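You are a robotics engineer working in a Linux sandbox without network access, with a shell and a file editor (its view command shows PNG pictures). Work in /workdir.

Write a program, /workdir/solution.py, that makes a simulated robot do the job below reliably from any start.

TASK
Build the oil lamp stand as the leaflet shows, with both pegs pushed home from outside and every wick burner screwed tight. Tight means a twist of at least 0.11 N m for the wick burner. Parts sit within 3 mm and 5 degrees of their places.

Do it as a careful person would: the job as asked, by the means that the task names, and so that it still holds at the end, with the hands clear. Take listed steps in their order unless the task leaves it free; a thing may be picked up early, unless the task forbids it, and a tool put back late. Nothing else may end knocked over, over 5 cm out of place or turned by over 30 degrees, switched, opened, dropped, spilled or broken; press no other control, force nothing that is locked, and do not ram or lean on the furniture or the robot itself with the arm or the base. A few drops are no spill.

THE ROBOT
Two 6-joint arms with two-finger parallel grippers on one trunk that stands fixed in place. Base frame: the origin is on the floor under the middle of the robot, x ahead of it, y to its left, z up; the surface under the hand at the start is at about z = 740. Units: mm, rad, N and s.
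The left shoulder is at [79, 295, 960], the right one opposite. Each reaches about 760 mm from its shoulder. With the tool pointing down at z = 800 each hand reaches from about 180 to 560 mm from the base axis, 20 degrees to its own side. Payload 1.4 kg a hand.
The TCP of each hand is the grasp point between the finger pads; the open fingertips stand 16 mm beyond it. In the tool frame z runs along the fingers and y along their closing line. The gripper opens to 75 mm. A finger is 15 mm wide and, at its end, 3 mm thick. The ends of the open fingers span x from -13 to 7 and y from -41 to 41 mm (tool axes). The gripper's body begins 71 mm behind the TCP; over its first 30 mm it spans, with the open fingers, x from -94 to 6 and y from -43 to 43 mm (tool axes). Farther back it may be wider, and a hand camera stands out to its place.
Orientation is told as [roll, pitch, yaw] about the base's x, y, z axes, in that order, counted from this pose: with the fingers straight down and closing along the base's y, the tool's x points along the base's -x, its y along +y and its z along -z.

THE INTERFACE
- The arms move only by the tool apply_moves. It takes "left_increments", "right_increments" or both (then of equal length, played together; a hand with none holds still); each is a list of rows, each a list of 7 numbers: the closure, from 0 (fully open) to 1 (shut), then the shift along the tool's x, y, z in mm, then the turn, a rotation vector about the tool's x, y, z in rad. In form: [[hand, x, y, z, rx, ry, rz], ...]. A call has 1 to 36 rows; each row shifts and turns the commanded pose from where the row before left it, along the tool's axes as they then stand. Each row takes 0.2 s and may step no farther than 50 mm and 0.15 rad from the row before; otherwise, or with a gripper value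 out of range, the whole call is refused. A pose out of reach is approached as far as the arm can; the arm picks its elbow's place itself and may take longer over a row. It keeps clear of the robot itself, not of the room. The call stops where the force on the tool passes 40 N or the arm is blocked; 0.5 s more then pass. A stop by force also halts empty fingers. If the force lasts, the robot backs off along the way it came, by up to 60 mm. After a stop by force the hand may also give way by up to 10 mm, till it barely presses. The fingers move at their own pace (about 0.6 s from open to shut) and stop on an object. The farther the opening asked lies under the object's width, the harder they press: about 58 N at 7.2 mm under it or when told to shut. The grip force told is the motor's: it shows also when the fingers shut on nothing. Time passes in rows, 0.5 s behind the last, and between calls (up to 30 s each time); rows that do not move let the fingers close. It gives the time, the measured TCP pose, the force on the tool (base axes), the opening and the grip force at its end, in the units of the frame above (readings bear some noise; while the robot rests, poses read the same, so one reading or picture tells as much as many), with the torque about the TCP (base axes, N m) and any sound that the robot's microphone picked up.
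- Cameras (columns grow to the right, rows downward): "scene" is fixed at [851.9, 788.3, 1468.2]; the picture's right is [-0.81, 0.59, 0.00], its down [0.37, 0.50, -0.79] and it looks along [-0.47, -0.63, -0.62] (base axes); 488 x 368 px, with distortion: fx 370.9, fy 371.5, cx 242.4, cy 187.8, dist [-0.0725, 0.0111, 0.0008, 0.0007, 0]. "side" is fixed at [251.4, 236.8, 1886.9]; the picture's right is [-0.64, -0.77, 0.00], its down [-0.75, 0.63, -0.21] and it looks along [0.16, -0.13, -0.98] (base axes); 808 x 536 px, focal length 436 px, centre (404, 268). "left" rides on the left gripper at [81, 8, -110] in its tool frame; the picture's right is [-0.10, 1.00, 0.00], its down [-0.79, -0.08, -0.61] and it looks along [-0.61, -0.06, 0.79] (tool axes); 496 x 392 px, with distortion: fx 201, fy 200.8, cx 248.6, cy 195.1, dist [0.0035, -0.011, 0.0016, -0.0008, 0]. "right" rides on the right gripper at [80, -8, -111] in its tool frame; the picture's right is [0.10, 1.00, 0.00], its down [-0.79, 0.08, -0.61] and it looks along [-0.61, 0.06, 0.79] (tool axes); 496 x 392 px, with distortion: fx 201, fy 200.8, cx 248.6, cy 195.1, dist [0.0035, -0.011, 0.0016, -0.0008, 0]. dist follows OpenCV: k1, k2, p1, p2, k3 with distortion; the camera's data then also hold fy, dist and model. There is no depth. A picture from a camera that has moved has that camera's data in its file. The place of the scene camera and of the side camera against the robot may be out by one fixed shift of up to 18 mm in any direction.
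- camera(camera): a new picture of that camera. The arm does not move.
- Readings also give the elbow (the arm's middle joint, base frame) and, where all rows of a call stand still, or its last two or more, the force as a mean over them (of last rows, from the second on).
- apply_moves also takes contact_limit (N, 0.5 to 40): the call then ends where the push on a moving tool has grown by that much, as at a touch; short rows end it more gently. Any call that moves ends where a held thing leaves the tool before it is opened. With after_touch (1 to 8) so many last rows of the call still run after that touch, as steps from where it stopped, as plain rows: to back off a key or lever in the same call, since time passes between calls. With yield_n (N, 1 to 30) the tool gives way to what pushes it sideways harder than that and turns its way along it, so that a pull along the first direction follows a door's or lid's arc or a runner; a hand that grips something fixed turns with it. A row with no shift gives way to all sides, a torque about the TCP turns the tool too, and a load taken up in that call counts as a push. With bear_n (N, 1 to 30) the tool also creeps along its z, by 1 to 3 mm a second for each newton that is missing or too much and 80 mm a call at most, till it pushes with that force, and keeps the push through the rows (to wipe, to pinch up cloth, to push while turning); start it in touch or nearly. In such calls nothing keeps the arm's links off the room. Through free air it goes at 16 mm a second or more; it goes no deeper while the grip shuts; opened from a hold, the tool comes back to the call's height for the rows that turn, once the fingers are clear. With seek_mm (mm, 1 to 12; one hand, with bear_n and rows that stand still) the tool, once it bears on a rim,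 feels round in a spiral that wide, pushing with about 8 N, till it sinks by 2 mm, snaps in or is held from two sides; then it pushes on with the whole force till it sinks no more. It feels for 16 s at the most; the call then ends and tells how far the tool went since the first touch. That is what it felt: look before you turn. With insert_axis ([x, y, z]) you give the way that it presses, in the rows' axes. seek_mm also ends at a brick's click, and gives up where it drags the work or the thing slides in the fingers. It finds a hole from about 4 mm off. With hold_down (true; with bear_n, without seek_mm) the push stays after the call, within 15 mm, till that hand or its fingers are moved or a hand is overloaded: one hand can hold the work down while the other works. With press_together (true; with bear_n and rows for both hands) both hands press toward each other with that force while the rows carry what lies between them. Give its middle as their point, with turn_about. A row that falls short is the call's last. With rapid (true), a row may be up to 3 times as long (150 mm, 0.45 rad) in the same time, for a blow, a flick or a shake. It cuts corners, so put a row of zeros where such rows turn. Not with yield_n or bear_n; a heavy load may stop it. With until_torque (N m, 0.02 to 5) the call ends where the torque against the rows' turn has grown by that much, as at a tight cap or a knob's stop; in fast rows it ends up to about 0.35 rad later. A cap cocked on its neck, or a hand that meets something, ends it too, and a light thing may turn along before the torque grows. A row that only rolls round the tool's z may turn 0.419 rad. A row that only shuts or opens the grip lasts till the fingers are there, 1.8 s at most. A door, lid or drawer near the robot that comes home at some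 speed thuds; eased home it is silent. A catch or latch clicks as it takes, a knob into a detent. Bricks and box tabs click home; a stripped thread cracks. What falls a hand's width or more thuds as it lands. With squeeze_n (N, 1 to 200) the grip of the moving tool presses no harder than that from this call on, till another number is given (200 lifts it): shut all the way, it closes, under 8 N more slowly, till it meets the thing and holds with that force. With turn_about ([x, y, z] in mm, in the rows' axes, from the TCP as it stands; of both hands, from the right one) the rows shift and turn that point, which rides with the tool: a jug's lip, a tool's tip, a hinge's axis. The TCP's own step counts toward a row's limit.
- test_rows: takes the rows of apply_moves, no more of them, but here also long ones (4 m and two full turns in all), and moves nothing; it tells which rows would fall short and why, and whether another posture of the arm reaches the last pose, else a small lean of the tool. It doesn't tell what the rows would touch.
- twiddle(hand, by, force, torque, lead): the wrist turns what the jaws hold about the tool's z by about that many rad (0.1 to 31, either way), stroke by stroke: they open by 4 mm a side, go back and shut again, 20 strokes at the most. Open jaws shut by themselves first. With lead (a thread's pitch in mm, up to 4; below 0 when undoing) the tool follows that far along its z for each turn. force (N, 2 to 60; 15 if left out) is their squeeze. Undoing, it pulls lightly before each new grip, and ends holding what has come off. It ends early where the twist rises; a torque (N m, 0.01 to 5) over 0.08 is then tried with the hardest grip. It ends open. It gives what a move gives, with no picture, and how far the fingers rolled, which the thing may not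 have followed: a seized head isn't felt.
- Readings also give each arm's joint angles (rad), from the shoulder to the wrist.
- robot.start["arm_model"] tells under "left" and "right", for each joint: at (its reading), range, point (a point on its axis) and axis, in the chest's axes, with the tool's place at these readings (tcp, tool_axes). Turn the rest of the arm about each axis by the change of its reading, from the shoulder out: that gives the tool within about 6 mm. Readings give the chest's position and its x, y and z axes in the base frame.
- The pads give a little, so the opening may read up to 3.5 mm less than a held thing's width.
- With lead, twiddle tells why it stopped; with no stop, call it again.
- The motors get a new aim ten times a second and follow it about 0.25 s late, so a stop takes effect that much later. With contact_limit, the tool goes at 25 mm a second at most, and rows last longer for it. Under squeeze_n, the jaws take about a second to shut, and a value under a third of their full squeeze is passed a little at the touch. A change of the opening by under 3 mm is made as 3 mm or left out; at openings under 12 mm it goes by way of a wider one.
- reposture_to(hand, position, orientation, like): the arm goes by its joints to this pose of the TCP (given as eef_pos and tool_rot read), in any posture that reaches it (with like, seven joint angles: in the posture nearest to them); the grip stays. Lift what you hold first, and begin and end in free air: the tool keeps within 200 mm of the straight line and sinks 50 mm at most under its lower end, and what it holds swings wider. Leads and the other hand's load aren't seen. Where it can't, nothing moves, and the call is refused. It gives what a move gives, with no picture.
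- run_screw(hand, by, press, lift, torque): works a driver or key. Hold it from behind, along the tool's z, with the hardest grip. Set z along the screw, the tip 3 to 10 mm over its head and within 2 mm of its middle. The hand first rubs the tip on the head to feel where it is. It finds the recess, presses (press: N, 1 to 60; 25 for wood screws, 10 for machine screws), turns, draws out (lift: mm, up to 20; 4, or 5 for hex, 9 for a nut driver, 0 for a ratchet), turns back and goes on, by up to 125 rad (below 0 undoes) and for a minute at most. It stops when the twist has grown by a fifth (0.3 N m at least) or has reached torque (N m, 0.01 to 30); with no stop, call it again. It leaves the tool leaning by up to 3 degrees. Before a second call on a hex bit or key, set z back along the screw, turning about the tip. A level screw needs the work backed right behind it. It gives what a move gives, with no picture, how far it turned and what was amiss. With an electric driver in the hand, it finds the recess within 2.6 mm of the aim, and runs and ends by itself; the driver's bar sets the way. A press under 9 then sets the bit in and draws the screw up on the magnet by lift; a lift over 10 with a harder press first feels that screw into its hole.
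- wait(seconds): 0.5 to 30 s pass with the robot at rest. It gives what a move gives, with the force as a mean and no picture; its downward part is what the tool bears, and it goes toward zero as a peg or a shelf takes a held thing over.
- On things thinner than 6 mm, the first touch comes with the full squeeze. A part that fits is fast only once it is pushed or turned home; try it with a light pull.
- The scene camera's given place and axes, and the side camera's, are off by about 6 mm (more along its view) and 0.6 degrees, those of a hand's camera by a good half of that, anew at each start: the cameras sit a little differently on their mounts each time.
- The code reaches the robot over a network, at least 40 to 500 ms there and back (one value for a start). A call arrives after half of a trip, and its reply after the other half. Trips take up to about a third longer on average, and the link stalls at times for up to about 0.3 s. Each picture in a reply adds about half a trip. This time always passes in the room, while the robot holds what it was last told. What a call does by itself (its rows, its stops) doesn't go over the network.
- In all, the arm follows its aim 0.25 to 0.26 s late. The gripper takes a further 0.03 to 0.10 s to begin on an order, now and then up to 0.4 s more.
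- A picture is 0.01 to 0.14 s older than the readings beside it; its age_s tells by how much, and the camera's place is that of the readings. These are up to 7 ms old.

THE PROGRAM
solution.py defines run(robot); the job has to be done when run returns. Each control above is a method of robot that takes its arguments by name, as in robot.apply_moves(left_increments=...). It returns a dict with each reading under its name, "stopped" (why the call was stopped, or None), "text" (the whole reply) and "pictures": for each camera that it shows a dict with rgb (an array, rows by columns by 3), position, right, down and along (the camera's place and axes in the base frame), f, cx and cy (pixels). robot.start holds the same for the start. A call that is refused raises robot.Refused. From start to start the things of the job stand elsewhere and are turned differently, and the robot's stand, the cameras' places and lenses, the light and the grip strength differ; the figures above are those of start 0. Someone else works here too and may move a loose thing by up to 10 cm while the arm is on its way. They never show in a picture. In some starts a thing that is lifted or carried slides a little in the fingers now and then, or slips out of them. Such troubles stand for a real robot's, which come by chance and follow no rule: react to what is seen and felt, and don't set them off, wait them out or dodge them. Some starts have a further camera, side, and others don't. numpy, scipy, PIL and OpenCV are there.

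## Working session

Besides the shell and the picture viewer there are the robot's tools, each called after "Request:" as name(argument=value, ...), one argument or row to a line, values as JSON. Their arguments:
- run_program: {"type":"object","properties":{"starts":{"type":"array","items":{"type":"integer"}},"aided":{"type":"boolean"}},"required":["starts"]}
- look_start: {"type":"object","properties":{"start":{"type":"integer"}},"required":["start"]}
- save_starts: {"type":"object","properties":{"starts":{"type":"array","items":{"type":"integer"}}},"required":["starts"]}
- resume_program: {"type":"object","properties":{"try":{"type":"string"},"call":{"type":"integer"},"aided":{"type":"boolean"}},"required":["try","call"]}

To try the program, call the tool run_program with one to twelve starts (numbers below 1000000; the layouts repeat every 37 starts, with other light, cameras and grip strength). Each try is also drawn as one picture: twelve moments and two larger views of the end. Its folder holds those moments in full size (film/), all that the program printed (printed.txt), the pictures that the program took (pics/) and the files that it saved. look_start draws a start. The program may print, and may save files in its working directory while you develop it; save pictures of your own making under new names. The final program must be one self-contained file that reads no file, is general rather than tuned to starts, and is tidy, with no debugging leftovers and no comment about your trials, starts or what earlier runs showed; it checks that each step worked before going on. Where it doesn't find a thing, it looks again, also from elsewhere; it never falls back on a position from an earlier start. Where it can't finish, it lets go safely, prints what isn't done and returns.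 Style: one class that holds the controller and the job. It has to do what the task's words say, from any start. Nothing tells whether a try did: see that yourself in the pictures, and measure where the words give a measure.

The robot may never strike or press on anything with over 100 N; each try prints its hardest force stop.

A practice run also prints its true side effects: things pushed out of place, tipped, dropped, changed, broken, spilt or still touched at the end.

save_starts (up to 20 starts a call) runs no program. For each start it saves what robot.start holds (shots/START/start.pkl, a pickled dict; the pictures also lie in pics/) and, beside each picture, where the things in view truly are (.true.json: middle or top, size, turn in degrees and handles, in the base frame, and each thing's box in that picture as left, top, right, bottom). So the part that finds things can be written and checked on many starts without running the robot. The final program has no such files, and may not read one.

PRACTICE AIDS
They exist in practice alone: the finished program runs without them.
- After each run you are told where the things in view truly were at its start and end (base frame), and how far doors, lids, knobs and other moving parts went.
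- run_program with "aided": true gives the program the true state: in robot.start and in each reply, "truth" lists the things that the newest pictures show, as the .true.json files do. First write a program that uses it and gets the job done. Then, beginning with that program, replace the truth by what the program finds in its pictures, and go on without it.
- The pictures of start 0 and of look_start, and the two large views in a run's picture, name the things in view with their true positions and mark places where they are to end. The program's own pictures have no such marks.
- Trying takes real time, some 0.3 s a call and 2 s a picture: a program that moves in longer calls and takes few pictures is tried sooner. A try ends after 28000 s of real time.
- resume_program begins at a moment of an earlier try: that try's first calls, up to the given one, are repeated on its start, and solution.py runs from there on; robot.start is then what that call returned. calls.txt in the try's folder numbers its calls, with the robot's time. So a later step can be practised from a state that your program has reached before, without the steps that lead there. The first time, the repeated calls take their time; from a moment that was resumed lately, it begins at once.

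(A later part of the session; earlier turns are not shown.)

View /workdir/v/m.png

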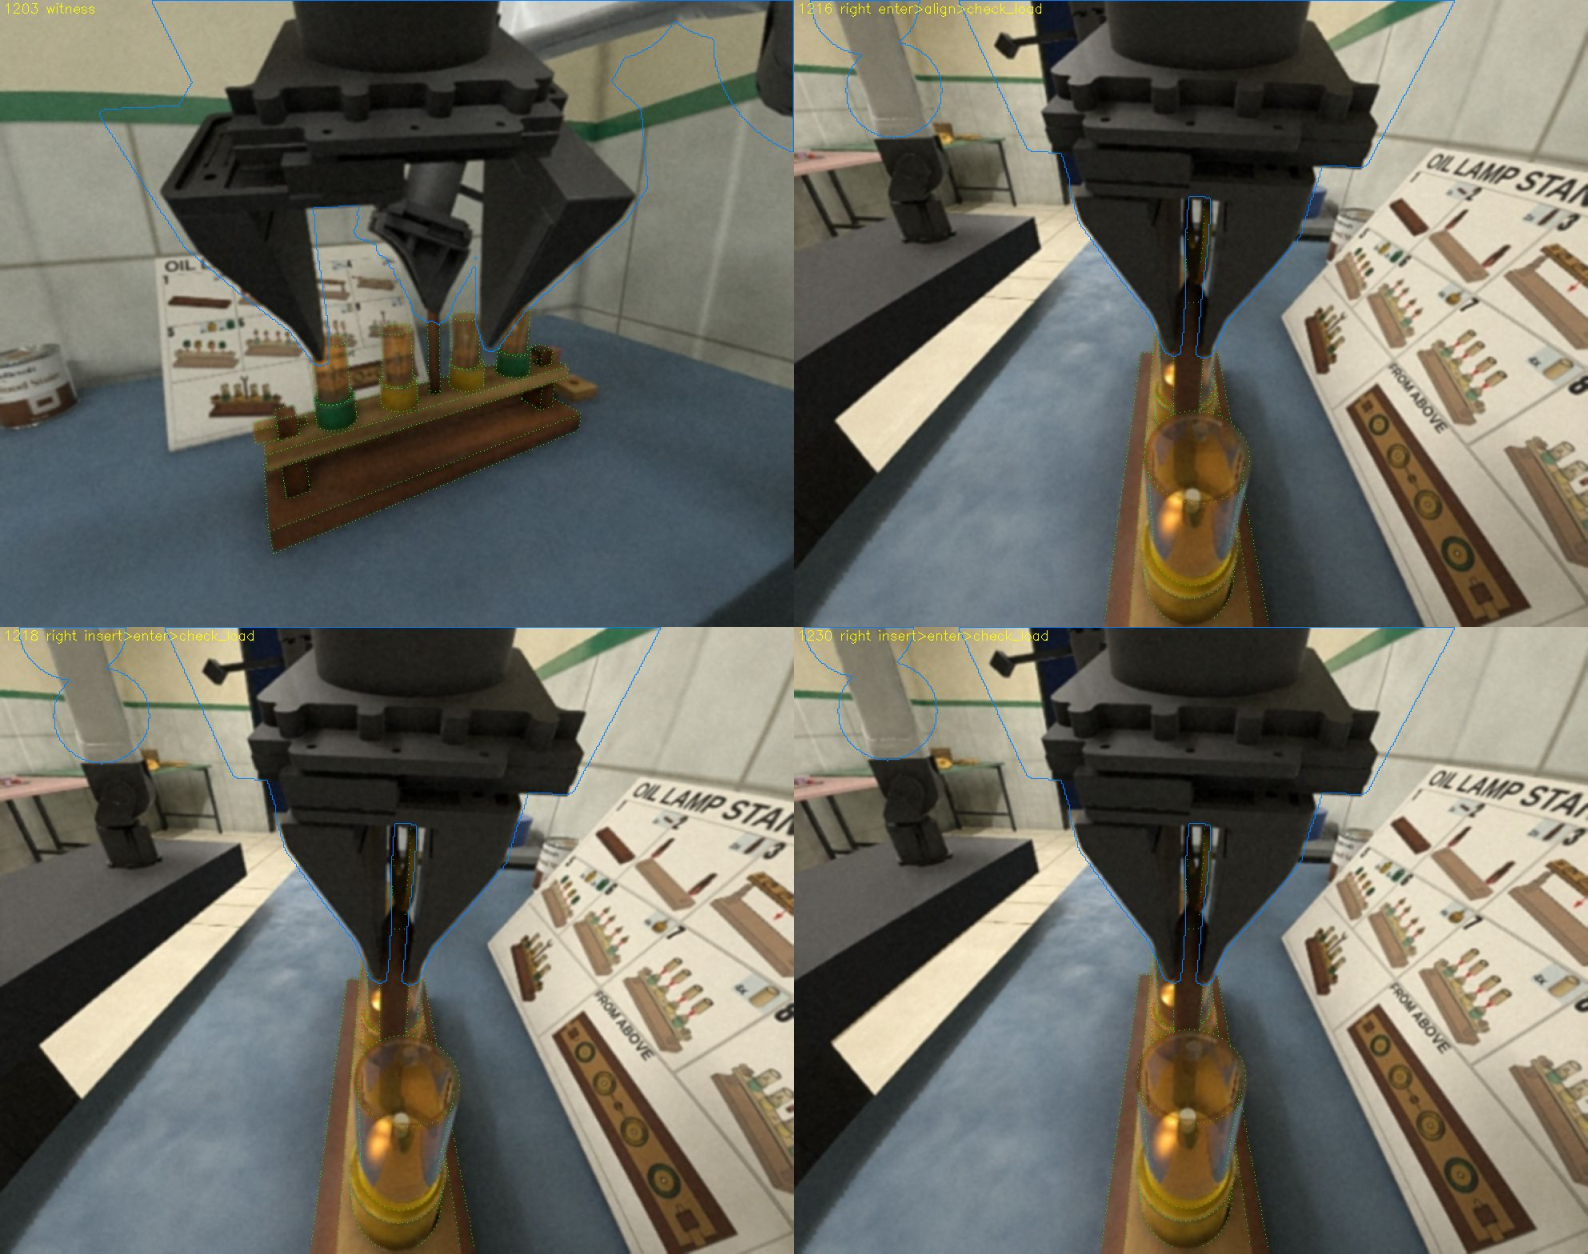

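```bash
cd /workdir && ls && wc -l src/*.py
```

```text
__pycache__
build.sh
crop.sh
dev
ed.py
kin0.py
m.sh
mont.py
pics
py
runs
shots
solution.py
src
st.py
start0
v
   492 src/a_geo.py
   303 src/b_see.py
   422 src/c_est.py
   234 src/d_mov.py
   412 src/e_grip.py
   502 src/f_job.py
  2365 total
```

```bash
cd /workdir && cat src/a_geo.py
```

```text
"""Builds the oil lamp stand of the leaflet with two arms and their hand cameras.

Edge models of the parts are fitted to every picture. One Kalman filter holds the
poses of all parts and the errors of both arms, so that a held part can be brought
over its seat by sight. Units are mm, rad, N and s; poses are 4 x 4 matrices.
"""
import contextlib
import itertools

import cv2
import numpy as np
from scipy import ndimage
from scipy.linalg import block_diag
from scipy.optimize import linear_sum_assignment
from scipy.sparse import csgraph
from scipy.spatial.transform import Rotation

X, Y, Z = np.eye(3)
TABLE = 740.0
CLOTH = 2.3  # what is seen of the table lies this far above what carries the parts


class Record:
    """A bundle of named values."""

    def __init__(self, **fields):
        vars(self).update(fields)


# ---------------------------------------------------------------- rigid motion

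def unit(vector):
    return vector / np.maximum(np.linalg.norm(vector, axis=-1, keepdims=True), 1e-9)


def skew(vector):
    return np.tensordot(vector, np.cross(np.eye(3)[:, None], np.eye(3)), 1).swapaxes(-1, -2)


def pose(rotation=np.eye(3), place=(0, 0, 0)):
    place = np.asarray(place, float)
    result = np.zeros(np.broadcast_shapes(rotation.shape[:-2], place.shape[:-1]) + (4, 4))
    result[..., :3, :3], result[..., :3, 3], result[..., 3, 3] = rotation, place, 1
    return result


def shift(place):
    return pose(place=place)


def spin(vector):
    vector = np.asarray(vector, float)
    angle = np.linalg.norm(vector, axis=-1)[..., None, None]
    cross = skew(unit(vector))
    return pose(np.eye(3) + np.sin(angle) * cross + (1 - np.cos(angle)) * cross @ cross)


def turns(count):
    return spin(np.arange(count)[:, None] * 2 * np.pi / count * Z)


def inverse(frame):
    back = frame[..., :3, :3].swapaxes(-1, -2)
    return pose(back, -(back @ frame[..., :3, 3:])[..., 0])


def apply(frame, points):
    return points @ frame[..., :3, :3].swapaxes(-1, -2) + frame[..., None, :3, 3]


def nudged(frame, step):
    """The frame shifted by step[:3] and turned about its own origin by step[3:]."""
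    return pose(spin(step[..., 3:])[..., :3, :3] @ frame[..., :3, :3],
                frame[..., :3, 3] + step[..., :3])


def difference(frame, origin):
    """The step that takes origin to frame."""
    turn = Rotation.from_matrix(frame[:3, :3] @ origin[:3, :3].T).as_rotvec()
    return np.r_[frame[:3, 3] - origin[:3, 3], turn]


def between(start, end):
    """Poses on the straight way from one pose to another, without the first."""
    step = difference(end, start)
    count = int(np.linalg.norm(step * [1, 1, 1, 200, 200, 200]) / 8) + 2
    return nudged(start, np.linspace(0, 1, count)[1:, None] * step)


def lever(offset):
    """Maps a step of one frame to the step of a frame that rides on it at this offset."""
    result = np.eye(6)
    result[:3, 3:] = -skew(offset)
    return result


def twice(rotation):
    return np.kron(np.eye(2), rotation)


def spread(shifted, turned):
    """A covariance from the standard deviations of a shift and of a turn."""
    return np.diag(np.r_[np.broadcast_to(shifted, 3), np.broadcast_to(turned, 3)] ** 2.0)


def shift_doubt(axis, size):
    """The covariance of a shift along one axis."""
    return np.pad(np.outer(axis, axis) * size ** 2, (0, 3))


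def turn_doubt(axis, size):
    """The covariance of a turn about one axis."""
    return np.pad(np.outer(axis, axis) * size ** 2, (3, 0))


def ramp(value, low, high):
    return np.clip((value - low) / (high - low), 0, 1)


# ---------------------------------------------------------------- the arms

DOWN = spin(np.pi * Y)
SQUARE = np.array([0, 0, 0.5, 0.5, 0.5, 0]) * np.pi  # posture in which the next two are given
PIVOTS = np.array([[0, 0, -41], [20, 0, 0], [20, 0, 264], [265, 0, 324], [265, 0, 250],
                   [265, 0, 214.7]])
TOOL = shift([221, 0, 83.7]) @ DOWN
LOWEST = np.array([-2.583, -1.536, 0.035, -1.536, 0.035, -2.059])
HIGHEST = np.array([3.019, 2.059, 3.054, 1.536, 3.107, 2.059])
STIFFNESS = np.array([80, 80, 80, 10, 10, 10]) * 1e3  # N mm for one radian
STICTION = np.array([6, 20, 18, 14, 10, 11]) * 1e-3  # lag that friction leaves in each joint
SWEEP = np.array([450, 450, 400, 250, 200, 130])  # about how far the hand goes for one radian
OPENING = 75.0


def shoulder(side):
    return np.array([60.0, 300.0 * side, 960.0])


def joint_axes(side):
    return np.array([-side * Z, Y, Y, Y, side * X, side * Z])


def links(side, joints):
    """How each of the six links is displaced from the square posture."""
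    turns = shift(PIVOTS) @ spin((joints - SQUARE)[..., None] * joint_axes(side)) @ shift(-PIVOTS)
    frames = [shift(shoulder(side))]
    for index in range(6):
        frames.append(frames[-1] @ turns[..., index, :, :])
    return np.stack(frames[1:], -3)


def forward(side, joints):
    return links(side, joints)[..., 5, :, :] @ TOOL


def jacobian(side, joints):
    frames = links(side, joints)
    axes = (frames[..., :3, :3] @ joint_axes(side)[..., None])[..., 0]
    reach = (frames[..., 5:, :, :] @ TOOL)[..., :3, 3] - apply(frames, PIVOTS[:, None])[..., 0, :]
    return np.concatenate([np.cross(axes, reach), axes], -1).swapaxes(-1, -2)


def backward(side, tool):
    """Joint angles for tool poses; NaN where the arm is too short."""
    wrist = apply(tool, np.array([[-44, 0, -166.3]]))[..., 0, :] - shoulder(side)
    swing = np.arctan2(wrist[..., 1], wrist[..., 0])
    hand = spin(-swing[..., None] * Z) @ tool @ DOWN
    pitch = np.arctan2(hand[..., 0, 2], hand[..., 2, 2])
    out = np.hypot(wrist[..., 0], wrist[..., 1]) - 20 + 74 * np.sin(pitch)
    up = wrist[..., 2] + 74 * np.cos(pitch)
    upper, fore = 264.0, np.hypot(245, 60)
    cosine = (out ** 2 + up ** 2 - upper ** 2 - fore ** 2) / (2 * upper * fore)
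    bend = np.arccos(np.where(np.abs(cosine) < 1, cosine, np.nan))
    lift = np.arctan2(out, up) - np.arctan2(fore * np.sin(bend), upper + fore * np.cos(bend))
    elbow = bend + np.arctan2(60, 245)
    return np.stack([-side * swing, lift, elbow, pitch - lift - elbow + np.pi,
                     np.pi / 2 - side * np.arcsin(np.clip(hand[..., 1, 2], -1, 1)),
                     side * np.arctan2(hand[..., 1, 0], hand[..., 1, 1])], -1)


def sag(joints):
    """The lever of the hand's weight about each joint, in units of half a metre."""
    _, lift, elbow, wrist, roll, _ = np.moveaxis(joints, -1, 0)
    pitch = lift + elbow + wrist - np.pi
    hand = (74 + 66 * np.sin(roll)) * np.sin(pitch)
    fore = hand - 245 * np.sin(lift + elbow) + 60 * np.cos(lift + elbow)
    return np.stack([0 * lift, fore - 264 * np.sin(lift), fore, hand,
                     -66 * np.cos(pitch) * np.cos(roll), 0 * lift], -1) / 500


def aimed(place, heading, tilt):
    """A tool pose that closes level, faces the heading and leans forward by the tilt."""
    heading, tilt = np.asarray(heading, float), np.asarray(tilt, float)
    return shift(place) @ spin(heading[..., None] * Z) @ spin(-tilt[..., None] * Y) @ DOWN


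def rows_between(tools):
    """The shifts and turns, in the tool's axes, from each of these poses to the next."""
    steps = inverse(tools[:-1]) @ tools[1:]
    return np.column_stack([steps[:, :3, 3], Rotation.from_matrix(steps[:, :3, :3]).as_rotvec()])


# ---------------------------------------------------------------- shapes

OUTLINE, RIM, CREASE, SHEET = range(4)


def edge_rows(points, along, first, second, sort):
    """Samples of an edge: place, direction, the normals of its two faces, and its sort."""
    return np.column_stack([*(np.broadcast_to(part, points.shape)
                              for part in (points, along, first, second)),
                            np.full(len(points), sort)])


def line(start, end, first, second, sort=OUTLINE):
    start, end = np.asarray(start, float), np.asarray(end, float)
    length = np.linalg.norm(end - start)
    points = start + np.linspace(1, length - 1, max(2, int(length / 2)))[:, None] * unit(end - start)
    return Record(edges=edge_rows(points, unit(end - start), first, second, sort))


def ring(centre, radius, normal, sort=OUTLINE, arc=(0, 2 * np.pi), slope=0.0):
    count = int(max(16, radius * (arc[1] - arc[0]) / 2))
    first = X if abs(normal[2]) > 0.5 else Z
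    angles = np.linspace(*arc, count, endpoint=False)[:, None]
    out = np.cos(angles) * first + np.sin(angles) * np.cross(normal, first)
    return Record(edges=edge_rows(centre + radius * out, np.cross(normal, out),
                                  unit(normal + slope * out), out * np.sign(radius), sort))


def block(length, width, low, high, foot=True):
    half, centre = np.array([length, width, high - low]) / 2, (low + high) / 2 * Z
    edges = []
    for along, first, second in ((X, Y, Z), (Y, X, Z), (Z, X, Y)):
        for one, two in itertools.product((first, -first), (second, -second)):
            middle = centre + half * (one + two)
            if foot or two[2] >= 0:
                edges.append(line(middle - half * along, middle + half * along, one, two).edges)
    return Record(edges=np.concatenate(edges), solid=np.r_[centre, half, 0],
                  hulls=[centre + half * np.array(list(itertools.product((-1, 1), repeat=3)))])


def drum(radius, low, high, foot=True, slope=0.0, waist=0.0, bevel=0.0):
    rings = [ring(high * Z, radius, Z, slope=slope)] + [ring((low + bevel) * Z, radius, -Z)] * foot
    return Record(edges=np.concatenate([each.edges for each in rings]), wall=(radius - waist, low + bevel, high),
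                  solid=np.r_[(low + high) / 2 * Z, radius, radius, (high - low) / 2, 1],
                  hulls=[apply(turns(12), np.array([[radius, 0, low], [radius, 0, high]])).reshape(-1, 3)])


def slot(centre, length, width):
    half = np.array([length, width, 0]) / 2
    sides = [line(centre + half * (out - along), centre + half * (out + along), Z, out, RIM)
             for out, along in ((X, Y), (-X, Y), (Y, X), (-Y, X))]
    return Record(edges=np.concatenate([each.edges for each in sides]))


def crescent(half=2.0):
    arcs = [ring(height * Z + half * face, radius, face, arc=arc) for face in (Y, -Y)
            for height, radius, arc in ((161.5, 22, (0.9, 5.4)), (169, -16.5, (-1.9, 1.9)))]
    corners = np.array([arc.edges[np.linspace(0, len(arc.edges) - 1, 7).astype(int), :3] for arc in arcs[:2]])
    slices = [corners[:, at:at + 2].reshape(4, 3) for at in range(6)]
    return Record(edges=np.concatenate([each.edges for each in arcs]), solid=np.r_[158 * Z, 22, half, 19, 0],
                  hulls=[np.concatenate([each, each * [1, -1, 1]]) for each in slices])


def shape(colour, *pieces):
    edges = np.concatenate([piece.edges for piece in pieces])
    solids = np.array([piece.solid for piece in pieces if hasattr(piece, "solid")])
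    cells = np.floor(edges[:, :3] / 6)
    return Record(colour=colour, edges=edges, solids=solids,
                  hulls=[hull for piece in pieces for hull in getattr(piece, "hulls", [])],
                  walls=[piece.wall for piece in pieces if hasattr(piece, "wall")],
                  skin=edges[np.unique(cells, axis=0, return_index=True)[1], :3])


POST_AT = 178.0
LAMPS_AT = {-125.0: "green", -48.0: "yellow", 48.0: "yellow", 125.0: "green"}
LAMP = drum(22, 0, 41.5, bevel=3), drum(9, 41.5, 52, foot=False)
SHAPES = {
    "base": shape("walnut", block(420, 100, 0, 30),
                  *(slot(x * X + 30 * Z, 24.8, 36.6) for x in (-POST_AT, POST_AT))),
    "rail": shape("beech", block(404, 56, 0, 18), ring(18 * Z, 7.2, Z, RIM),
                  *(slot(x * X + 18 * Z, 20.8, 22.8) for x in (-POST_AT, POST_AT)),
                  *(ring(x * X + 18 * Z, 22.8, Z, RIM) for x in LAMPS_AT)),
    "post": shape("walnut", block(24, 36, 0, 70), block(20, 22, 70, 112, foot=False),
                  *(ring(10 * out + 96.3 * Z, 4.2, out, RIM) for out in (X, -X))),
    "peg": shape("beech", drum(4, 0, 30), block(16, 16, 30, 52)),
    "green": shape("green", *LAMP),
    "yellow": shape("yellow", *LAMP),
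    "burner": shape("yellow", drum(15, 0, 13.6, slope=0.3), drum(3.2, 20, 35, foot=False)),
    "chimney": shape("glass", drum(19, 0, 62.3, waist=1.3)),
    "finial": shape("warm", drum(7, 0, 128), crescent()),
}

ROUND = ("green", "yellow", "burner", "chimney")
COUNTS = {"base": 1, "rail": 1, "post": 2, "finial": 1, "green": 2, "yellow": 2, "burner": 4, "peg": 2,
          "chimney": 4}

# One finger in the tool frame, with y counted from its gripping face.
FINGER = np.array([[-75, 0, -60], [-34.9, 1, -20.6], [-19.2, 0, -2.2], [-7.9, -0.4, 9.2],
                   [6, -0.4, 10.3], [6, 2.1, 9.8], [6, 6.4, -15.2], [5.8, 15.6, -36.3],
                   [7, 22.9, -57.7], [7.3, 22.6, -68.1], [-4, 19, -82], [-50, 19, -85]])


def on_fingers(points, gap):
    return [(points + gap / 2 * Y) * [1, side, 1] for side in (1, -1)]


def finger_shape(gap):
    edges = []
    for side, corners in zip((1, -1), on_fingers(FINGER, gap)):
        for index, out in ((1, -Y), (2, -Y), (4, Z), (5, Y), (6, Y), (7, Y), (8, Y)):
            edges.append(line(corners[index], corners[index + 1], X, out * [1, side, 1], SHEET))
    return shape("black", *edges)


def finger_skin():
    """Points on the surface of one finger, as centres and radii."""
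    heights, rear, thick = np.array([[14.5, 6, -3, -11, -20, -30, -40, -51, -63],
                                     [-9, -15, -23, -31, -40, -52, -66, -96, -96],
                                     [3, 3.5, 4.5, 7, 11, 15, 20, 25, 25]])
    return np.array([(x, y, z, 0) for z, back, wide in zip(heights, rear, thick)
                     for x in np.linspace(6, back, 2 + int(-back / 14)) for y in (0, wide)])


FINGER_SKIN = finger_skin()
# Balls that enclose the hand (tool frame) and the links (square posture): centre and radius.
HAND_BALLS = np.array([*itertools.product((-86, -66, -46, -26, -6), (-32, -11, 11, 32), [-75], [13]),
                       *itertools.product([-44], [0], (-100, -125, -150, -175), [32]),
                       *itertools.product((-4, 12, 28, 44, 60), [0], [-118], [11]),
                       (-82, 0, -96, 19), (79, -8, -116, 18), (79, 8, -116, 18)])
LINK_BALLS = {1: np.array([[20, 0, 90, 50], [20, 0, 180, 50], [20, 0, 264, 55]]),
              2: np.array([[75, 0, 324, 45], [140, 0, 324, 42], [205, 0, 324, 42]]),
              3: np.array([[265, 0, 324, 45], [265, 0, 270, 42], [335, 0, 250, 48]])}
SHELF = shape("black", block(328, 854, 791, 860)), np.eye(4)
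TRUNK = [SHELF] + [(shape("black", drum(75, -100, -20)), shift(shoulder(side))) for side in (1, -1)]


def solids_of(bodies):
    """The boxes and cylinders of (shape, pose) pairs, ready for ray and distance tests."""
    rows = [(frame, solid) for form, frame in bodies for solid in form.solids]
    frames = np.array([frame for frame, _ in rows]).reshape(-1, 4, 4)
    sizes = np.array([solid for _, solid in rows]).reshape(-1, 7)
    return Record(into=shift(-sizes[:, :3]) @ inverse(frames), half=sizes[:, None, 3:6],
                  round=sizes[:, 6] > 0)


def distance(points, solids):
    """Signed distance of each point from the nearest solid."""
    nearest, columns = np.full(len(points), 1e3, np.float32), np.ascontiguousarray(points.T, np.float32)
    for into, half, is_round in zip(np.float32(solids.into), np.float32(solids.half[:, 0]), solids.round):
        x, y, z = np.abs(into[:3, :3] @ columns + into[:3, 3:])
        x, y = (np.sqrt(x * x + y * y) - half[0], np.float32(-1e3)) if is_round else (x - half[0], y - half[1])
        z = z - half[2]
        outside = np.sqrt(np.maximum(x, 0) ** 2 + np.maximum(y, 0) ** 2 + np.maximum(z, 0) ** 2)
        nearest = np.minimum(nearest, outside + np.minimum(np.maximum(np.maximum(x, y), z), 0))
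    return nearest


def hidden(points, eye, solids):
    """Which points have a solid between them and the eye."""
    start = apply(solids.into, points)
    way = apply(solids.into, eye[None]) - start + 1e-9
    half = solids.half - 0.4
    one, two = (-half - start) / way, (half - start) / way
    enter, leave = np.minimum(one, two).max(-1), np.maximum(one, two).min(-1)
    flat = (way[..., :2] ** 2).sum(-1)
    middle = -(start[..., :2] * way[..., :2]).sum(-1) / flat
    chord = np.sqrt(np.maximum(
        middle ** 2 - ((start[..., :2] ** 2).sum(-1) - half[..., 0] ** 2) / flat, 0))
    chord[~solids.round] = np.inf
    enter, leave = np.maximum(enter, middle - chord), np.minimum(leave, middle + chord)
    return ((leave > np.maximum(enter, 0)) & (enter < 1)).any(0)


def visible_edges(form, eye):
    """Rows of place, direction, outward normal and sort for an eye in the shape's frame."""
    rows = form.edges
    sight = unit(eye - rows[:, :3])
    first, second = (sight * rows[:, 6:9]).sum(1), (sight * rows[:, 9:12]).sum(1)
    sort = rows[:, 12].copy()
    out = rows[:, 9:12] * np.where(sort == RIM, -1, 1)[:, None]
    out += rows[:, 6:9] * (sort == OUTLINE)[:, None]
    keep = np.where(sort == RIM, first > 0.15, (np.maximum(first, second) > 0.02) | (sort == SHEET))
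    crease = (sort == OUTLINE) & (first > 0) & (second > 0)
    keep &= ~(crease & (np.minimum(first, second) < 0.12))
    sort[crease], sort[sort == SHEET] = CREASE, OUTLINE
    result = [np.column_stack([rows[:, :6], out, sort])[keep]]
    for (radius, low, high), side in itertools.product(form.walls, (1, -1)):
        if np.hypot(*eye[:2]) > 1.2 * radius:
            angle = np.arctan2(eye[1], eye[0]) + side * np.arccos(radius / np.hypot(*eye[:2]))
            out = np.cos(angle) * X + np.sin(angle) * Y
            points = radius * out + np.arange(low + 1, high - 0.5, 2)[:, None] * Z
            result.append(np.column_stack([points, np.tile(np.r_[Z, out, OUTLINE], (len(points), 1))]))
    return np.concatenate(result)


# ---------------------------------------------------------------- grips

PINCH = np.array([-1, 0, 8])  # the point of the tool that takes hold
TILTS = np.radians([*range(-180, 180, 10), 45, 53, 56, 65])  # finer where the arm is stretched far


def hand_balls(gap):
    fingers = [np.column_stack([points, FINGER_SKIN[:, 3]]) for points in on_fingers(FINGER_SKIN[:, :3], gap)]
    return np.concatenate([*fingers, HAND_BALLS])


def grips(kind, *families):
    """Tool poses that fit on a part, from rows of the closing line's frame, width, place and cost."""
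    result, part = [], solids_of([(SHAPES[kind], np.eye(4))])
    for (turn, width, place, cost), tilt in itertools.product(families, TILTS):
        frame = shift(place) @ spin(np.radians(turn)) @ aimed((0, 0, 0), 0, tilt) @ shift(-PINCH)
        shut, wide = hand_balls(width + 1.5), hand_balls(min(width + 10, OPENING))
        balls = np.concatenate([shut, *(wide + [0, 0, -back, 2] for back in (0, 10, 20, 30))])
        if (distance(apply(frame, balls[:, :3]), part) > balls[:, 3]).all():
            result.append(Record(frame=frame, width=width, cost=cost))
    return result


def pushes():
    """Tool poses in which the shut fingers touch the end of a peg, with their tips or with one's back."""
    result, peg, balls = [], solids_of([(SHAPES["peg"], np.eye(4))]), hand_balls(0)
    tips = [(aimed(52 * Z, 0, np.radians(tilt)) @ shift([-4 * np.sign(tilt), 0, -12]), abs(abs(tilt) - 60) / 30)
            for tilt in range(-90, 91, 15)]
    backs = [(shift(52 * Z) @ turn @ spin(side * np.radians(82) * X) @ DOWN @ shift([1.5, 0, -8]), 2.5)
             for side in (1, -1) for turn in turns(24)[:6]]
    for frame, cost in tips + backs:
        while (distance(apply(frame, balls[:, :3]), peg) < balls[:, 3]).any():
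            frame = shift(0.5 * Z) @ frame
        result.append(Record(frame=frame, width=0, cost=cost))
    return result


GRIPS = {kind: grips(kind, *families) for kind, families in {
    "rail": [(heading * Z, 56, [-x, 0, 11], heading / 90 + (145 - x) / 50)
             for heading in (0, 180) for x in (145, 120, 95)],
    "post": [(0 * Z, 36, 48 * Z, 0), (90 * Z, 24, 48 * Z, 0),
             (0 * Z, 22, 88 * Z, 0.6), (90 * Z, 20, 88 * Z, 0.6)],
    "peg": [(0 * Z, 16, [x, 0, z], abs(x) / 5 + (z - 42) / 10) for x in (-3.5, -1.5, 1.5, 3.5) for z in (42, 47)]
           + [(turn * X, 52, [0, 2.5, 26], 3) for turn in (90, -90)],
    "green": [(0 * Z, 44, 24 * Z, 0), (0 * Z, 44, 32 * Z, 0.4), (0 * Z, 44, 40 * Z, 1.5), (0 * Z, 18, 54.2 * Z, 4)],
    "burner": [(0 * Z, 30, 10 * Z, 0), (0 * Z, 30, 12.5 * Z, 0.5)],
    "chimney": [(0 * Z, 38, 34 * Z, 0), (0 * Z, 38, 48 * Z, 0.4), (0 * Z, 38, 57 * Z, 1.5)],
    "finial": [(heading * Z, 14, z * Z, abs(z - 90) / 60) for heading in range(0, 180, 15) for z in (65, 90, 112)],
}.items()}
GRIPS["yellow"], GRIPS["push"] = GRIPS["green"], pushes()
# Far from the robot, the rail is taken by the wood between two of its recesses.
GRIPS["rail"] += [Record(frame=aimed([-86.5, 0, 17], heading, np.radians(tilt)) @ shift(-PINCH), width=32, cost=4)
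                  for heading in (-np.pi / 2, np.pi / 2) for tilt in (15, 25, 35)]
SYMMETRIES = {kind: turns(24 if kind in ROUND else 4 if kind in ("peg", "push") else 2)
              for kind in {*SHAPES, *GRIPS}}


def rests(kind):
    """The ways in which a part can stand or lie on a level top, about its middle."""
    lying = {"post": [(12, 0), (18, 90)], "peg": [(8, 0)], "green": [(22, 0)], "yellow": [(22, 0)],
             "burner": [(15, 0)], "chimney": [(19, 0)], "finial": [(7, 90)]}.get(kind, [])
    middle = SHAPES[kind].skin[:, 2].max() / 2
    poses = [shift(52 * Z) @ spin(np.pi * X) if kind == "peg" else np.eye(4)]
    poses += [shift(height * Z) @ spin(np.pi / 2 * Y) @ spin(np.radians(roll) * Z) @ shift(-middle * Z)
              for height, roll in lying]
    upright = turns(24)[:1 if kind in ROUND else 24 // len(SYMMETRIES[kind])]
    return [upright @ poses[0]] + [turns(16) @ each for each in poses[1:]]


RESTS = {kind: rests(kind) for kind in SHAPES}


def leaflet():
    """The seats of the parts, step by step.

    A seat is a frame on an earlier seat. A part that comes along the seat's z enters it
    at the height "rim", and the hand that brings it leaves it at the height "short".
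    A seat yields to a touch by "give", and leaves its part so much "play" sideways.
    """
    def seat(kind, on, frame, rim, short=0.0, give=0.0, play=0.4):
        return Record(kind=kind, on=on, frame=frame, rim=rim, short=short, give=give, play=play,
                      thing=None, done=False, tries=0, turned=0.0, beyond=0.0)

    base = seat("base", None, np.eye(4), 0)
    posts = [seat("post", base, shift([end * POST_AT, 0, 8]), 22) for end in (-1, 1)]
    rail = seat("rail", base, shift(78 * Z), 42)
    pegs = [seat("peg", post, shift([-20 * end, 0, 96.3]) @ spin(end * np.pi / 2 * Y), 30, 12, 8)
            for end, post in zip((-1, 1), posts)]
    lamps = [seat(colour, rail, shift([x, 0, 6]), 12) for x, colour in LAMPS_AT.items()]
    return [[base], posts, [rail], pegs, lamps,
            [seat("burner", lamp, shift(42.3 * Z), 9.7, 6.2) for lamp in lamps],
            [seat("chimney", lamp, shift(42 * Z), 14, play=2) for lamp in lamps],
            [seat("finial", rail, shift(6 * Z), 12)]]
```

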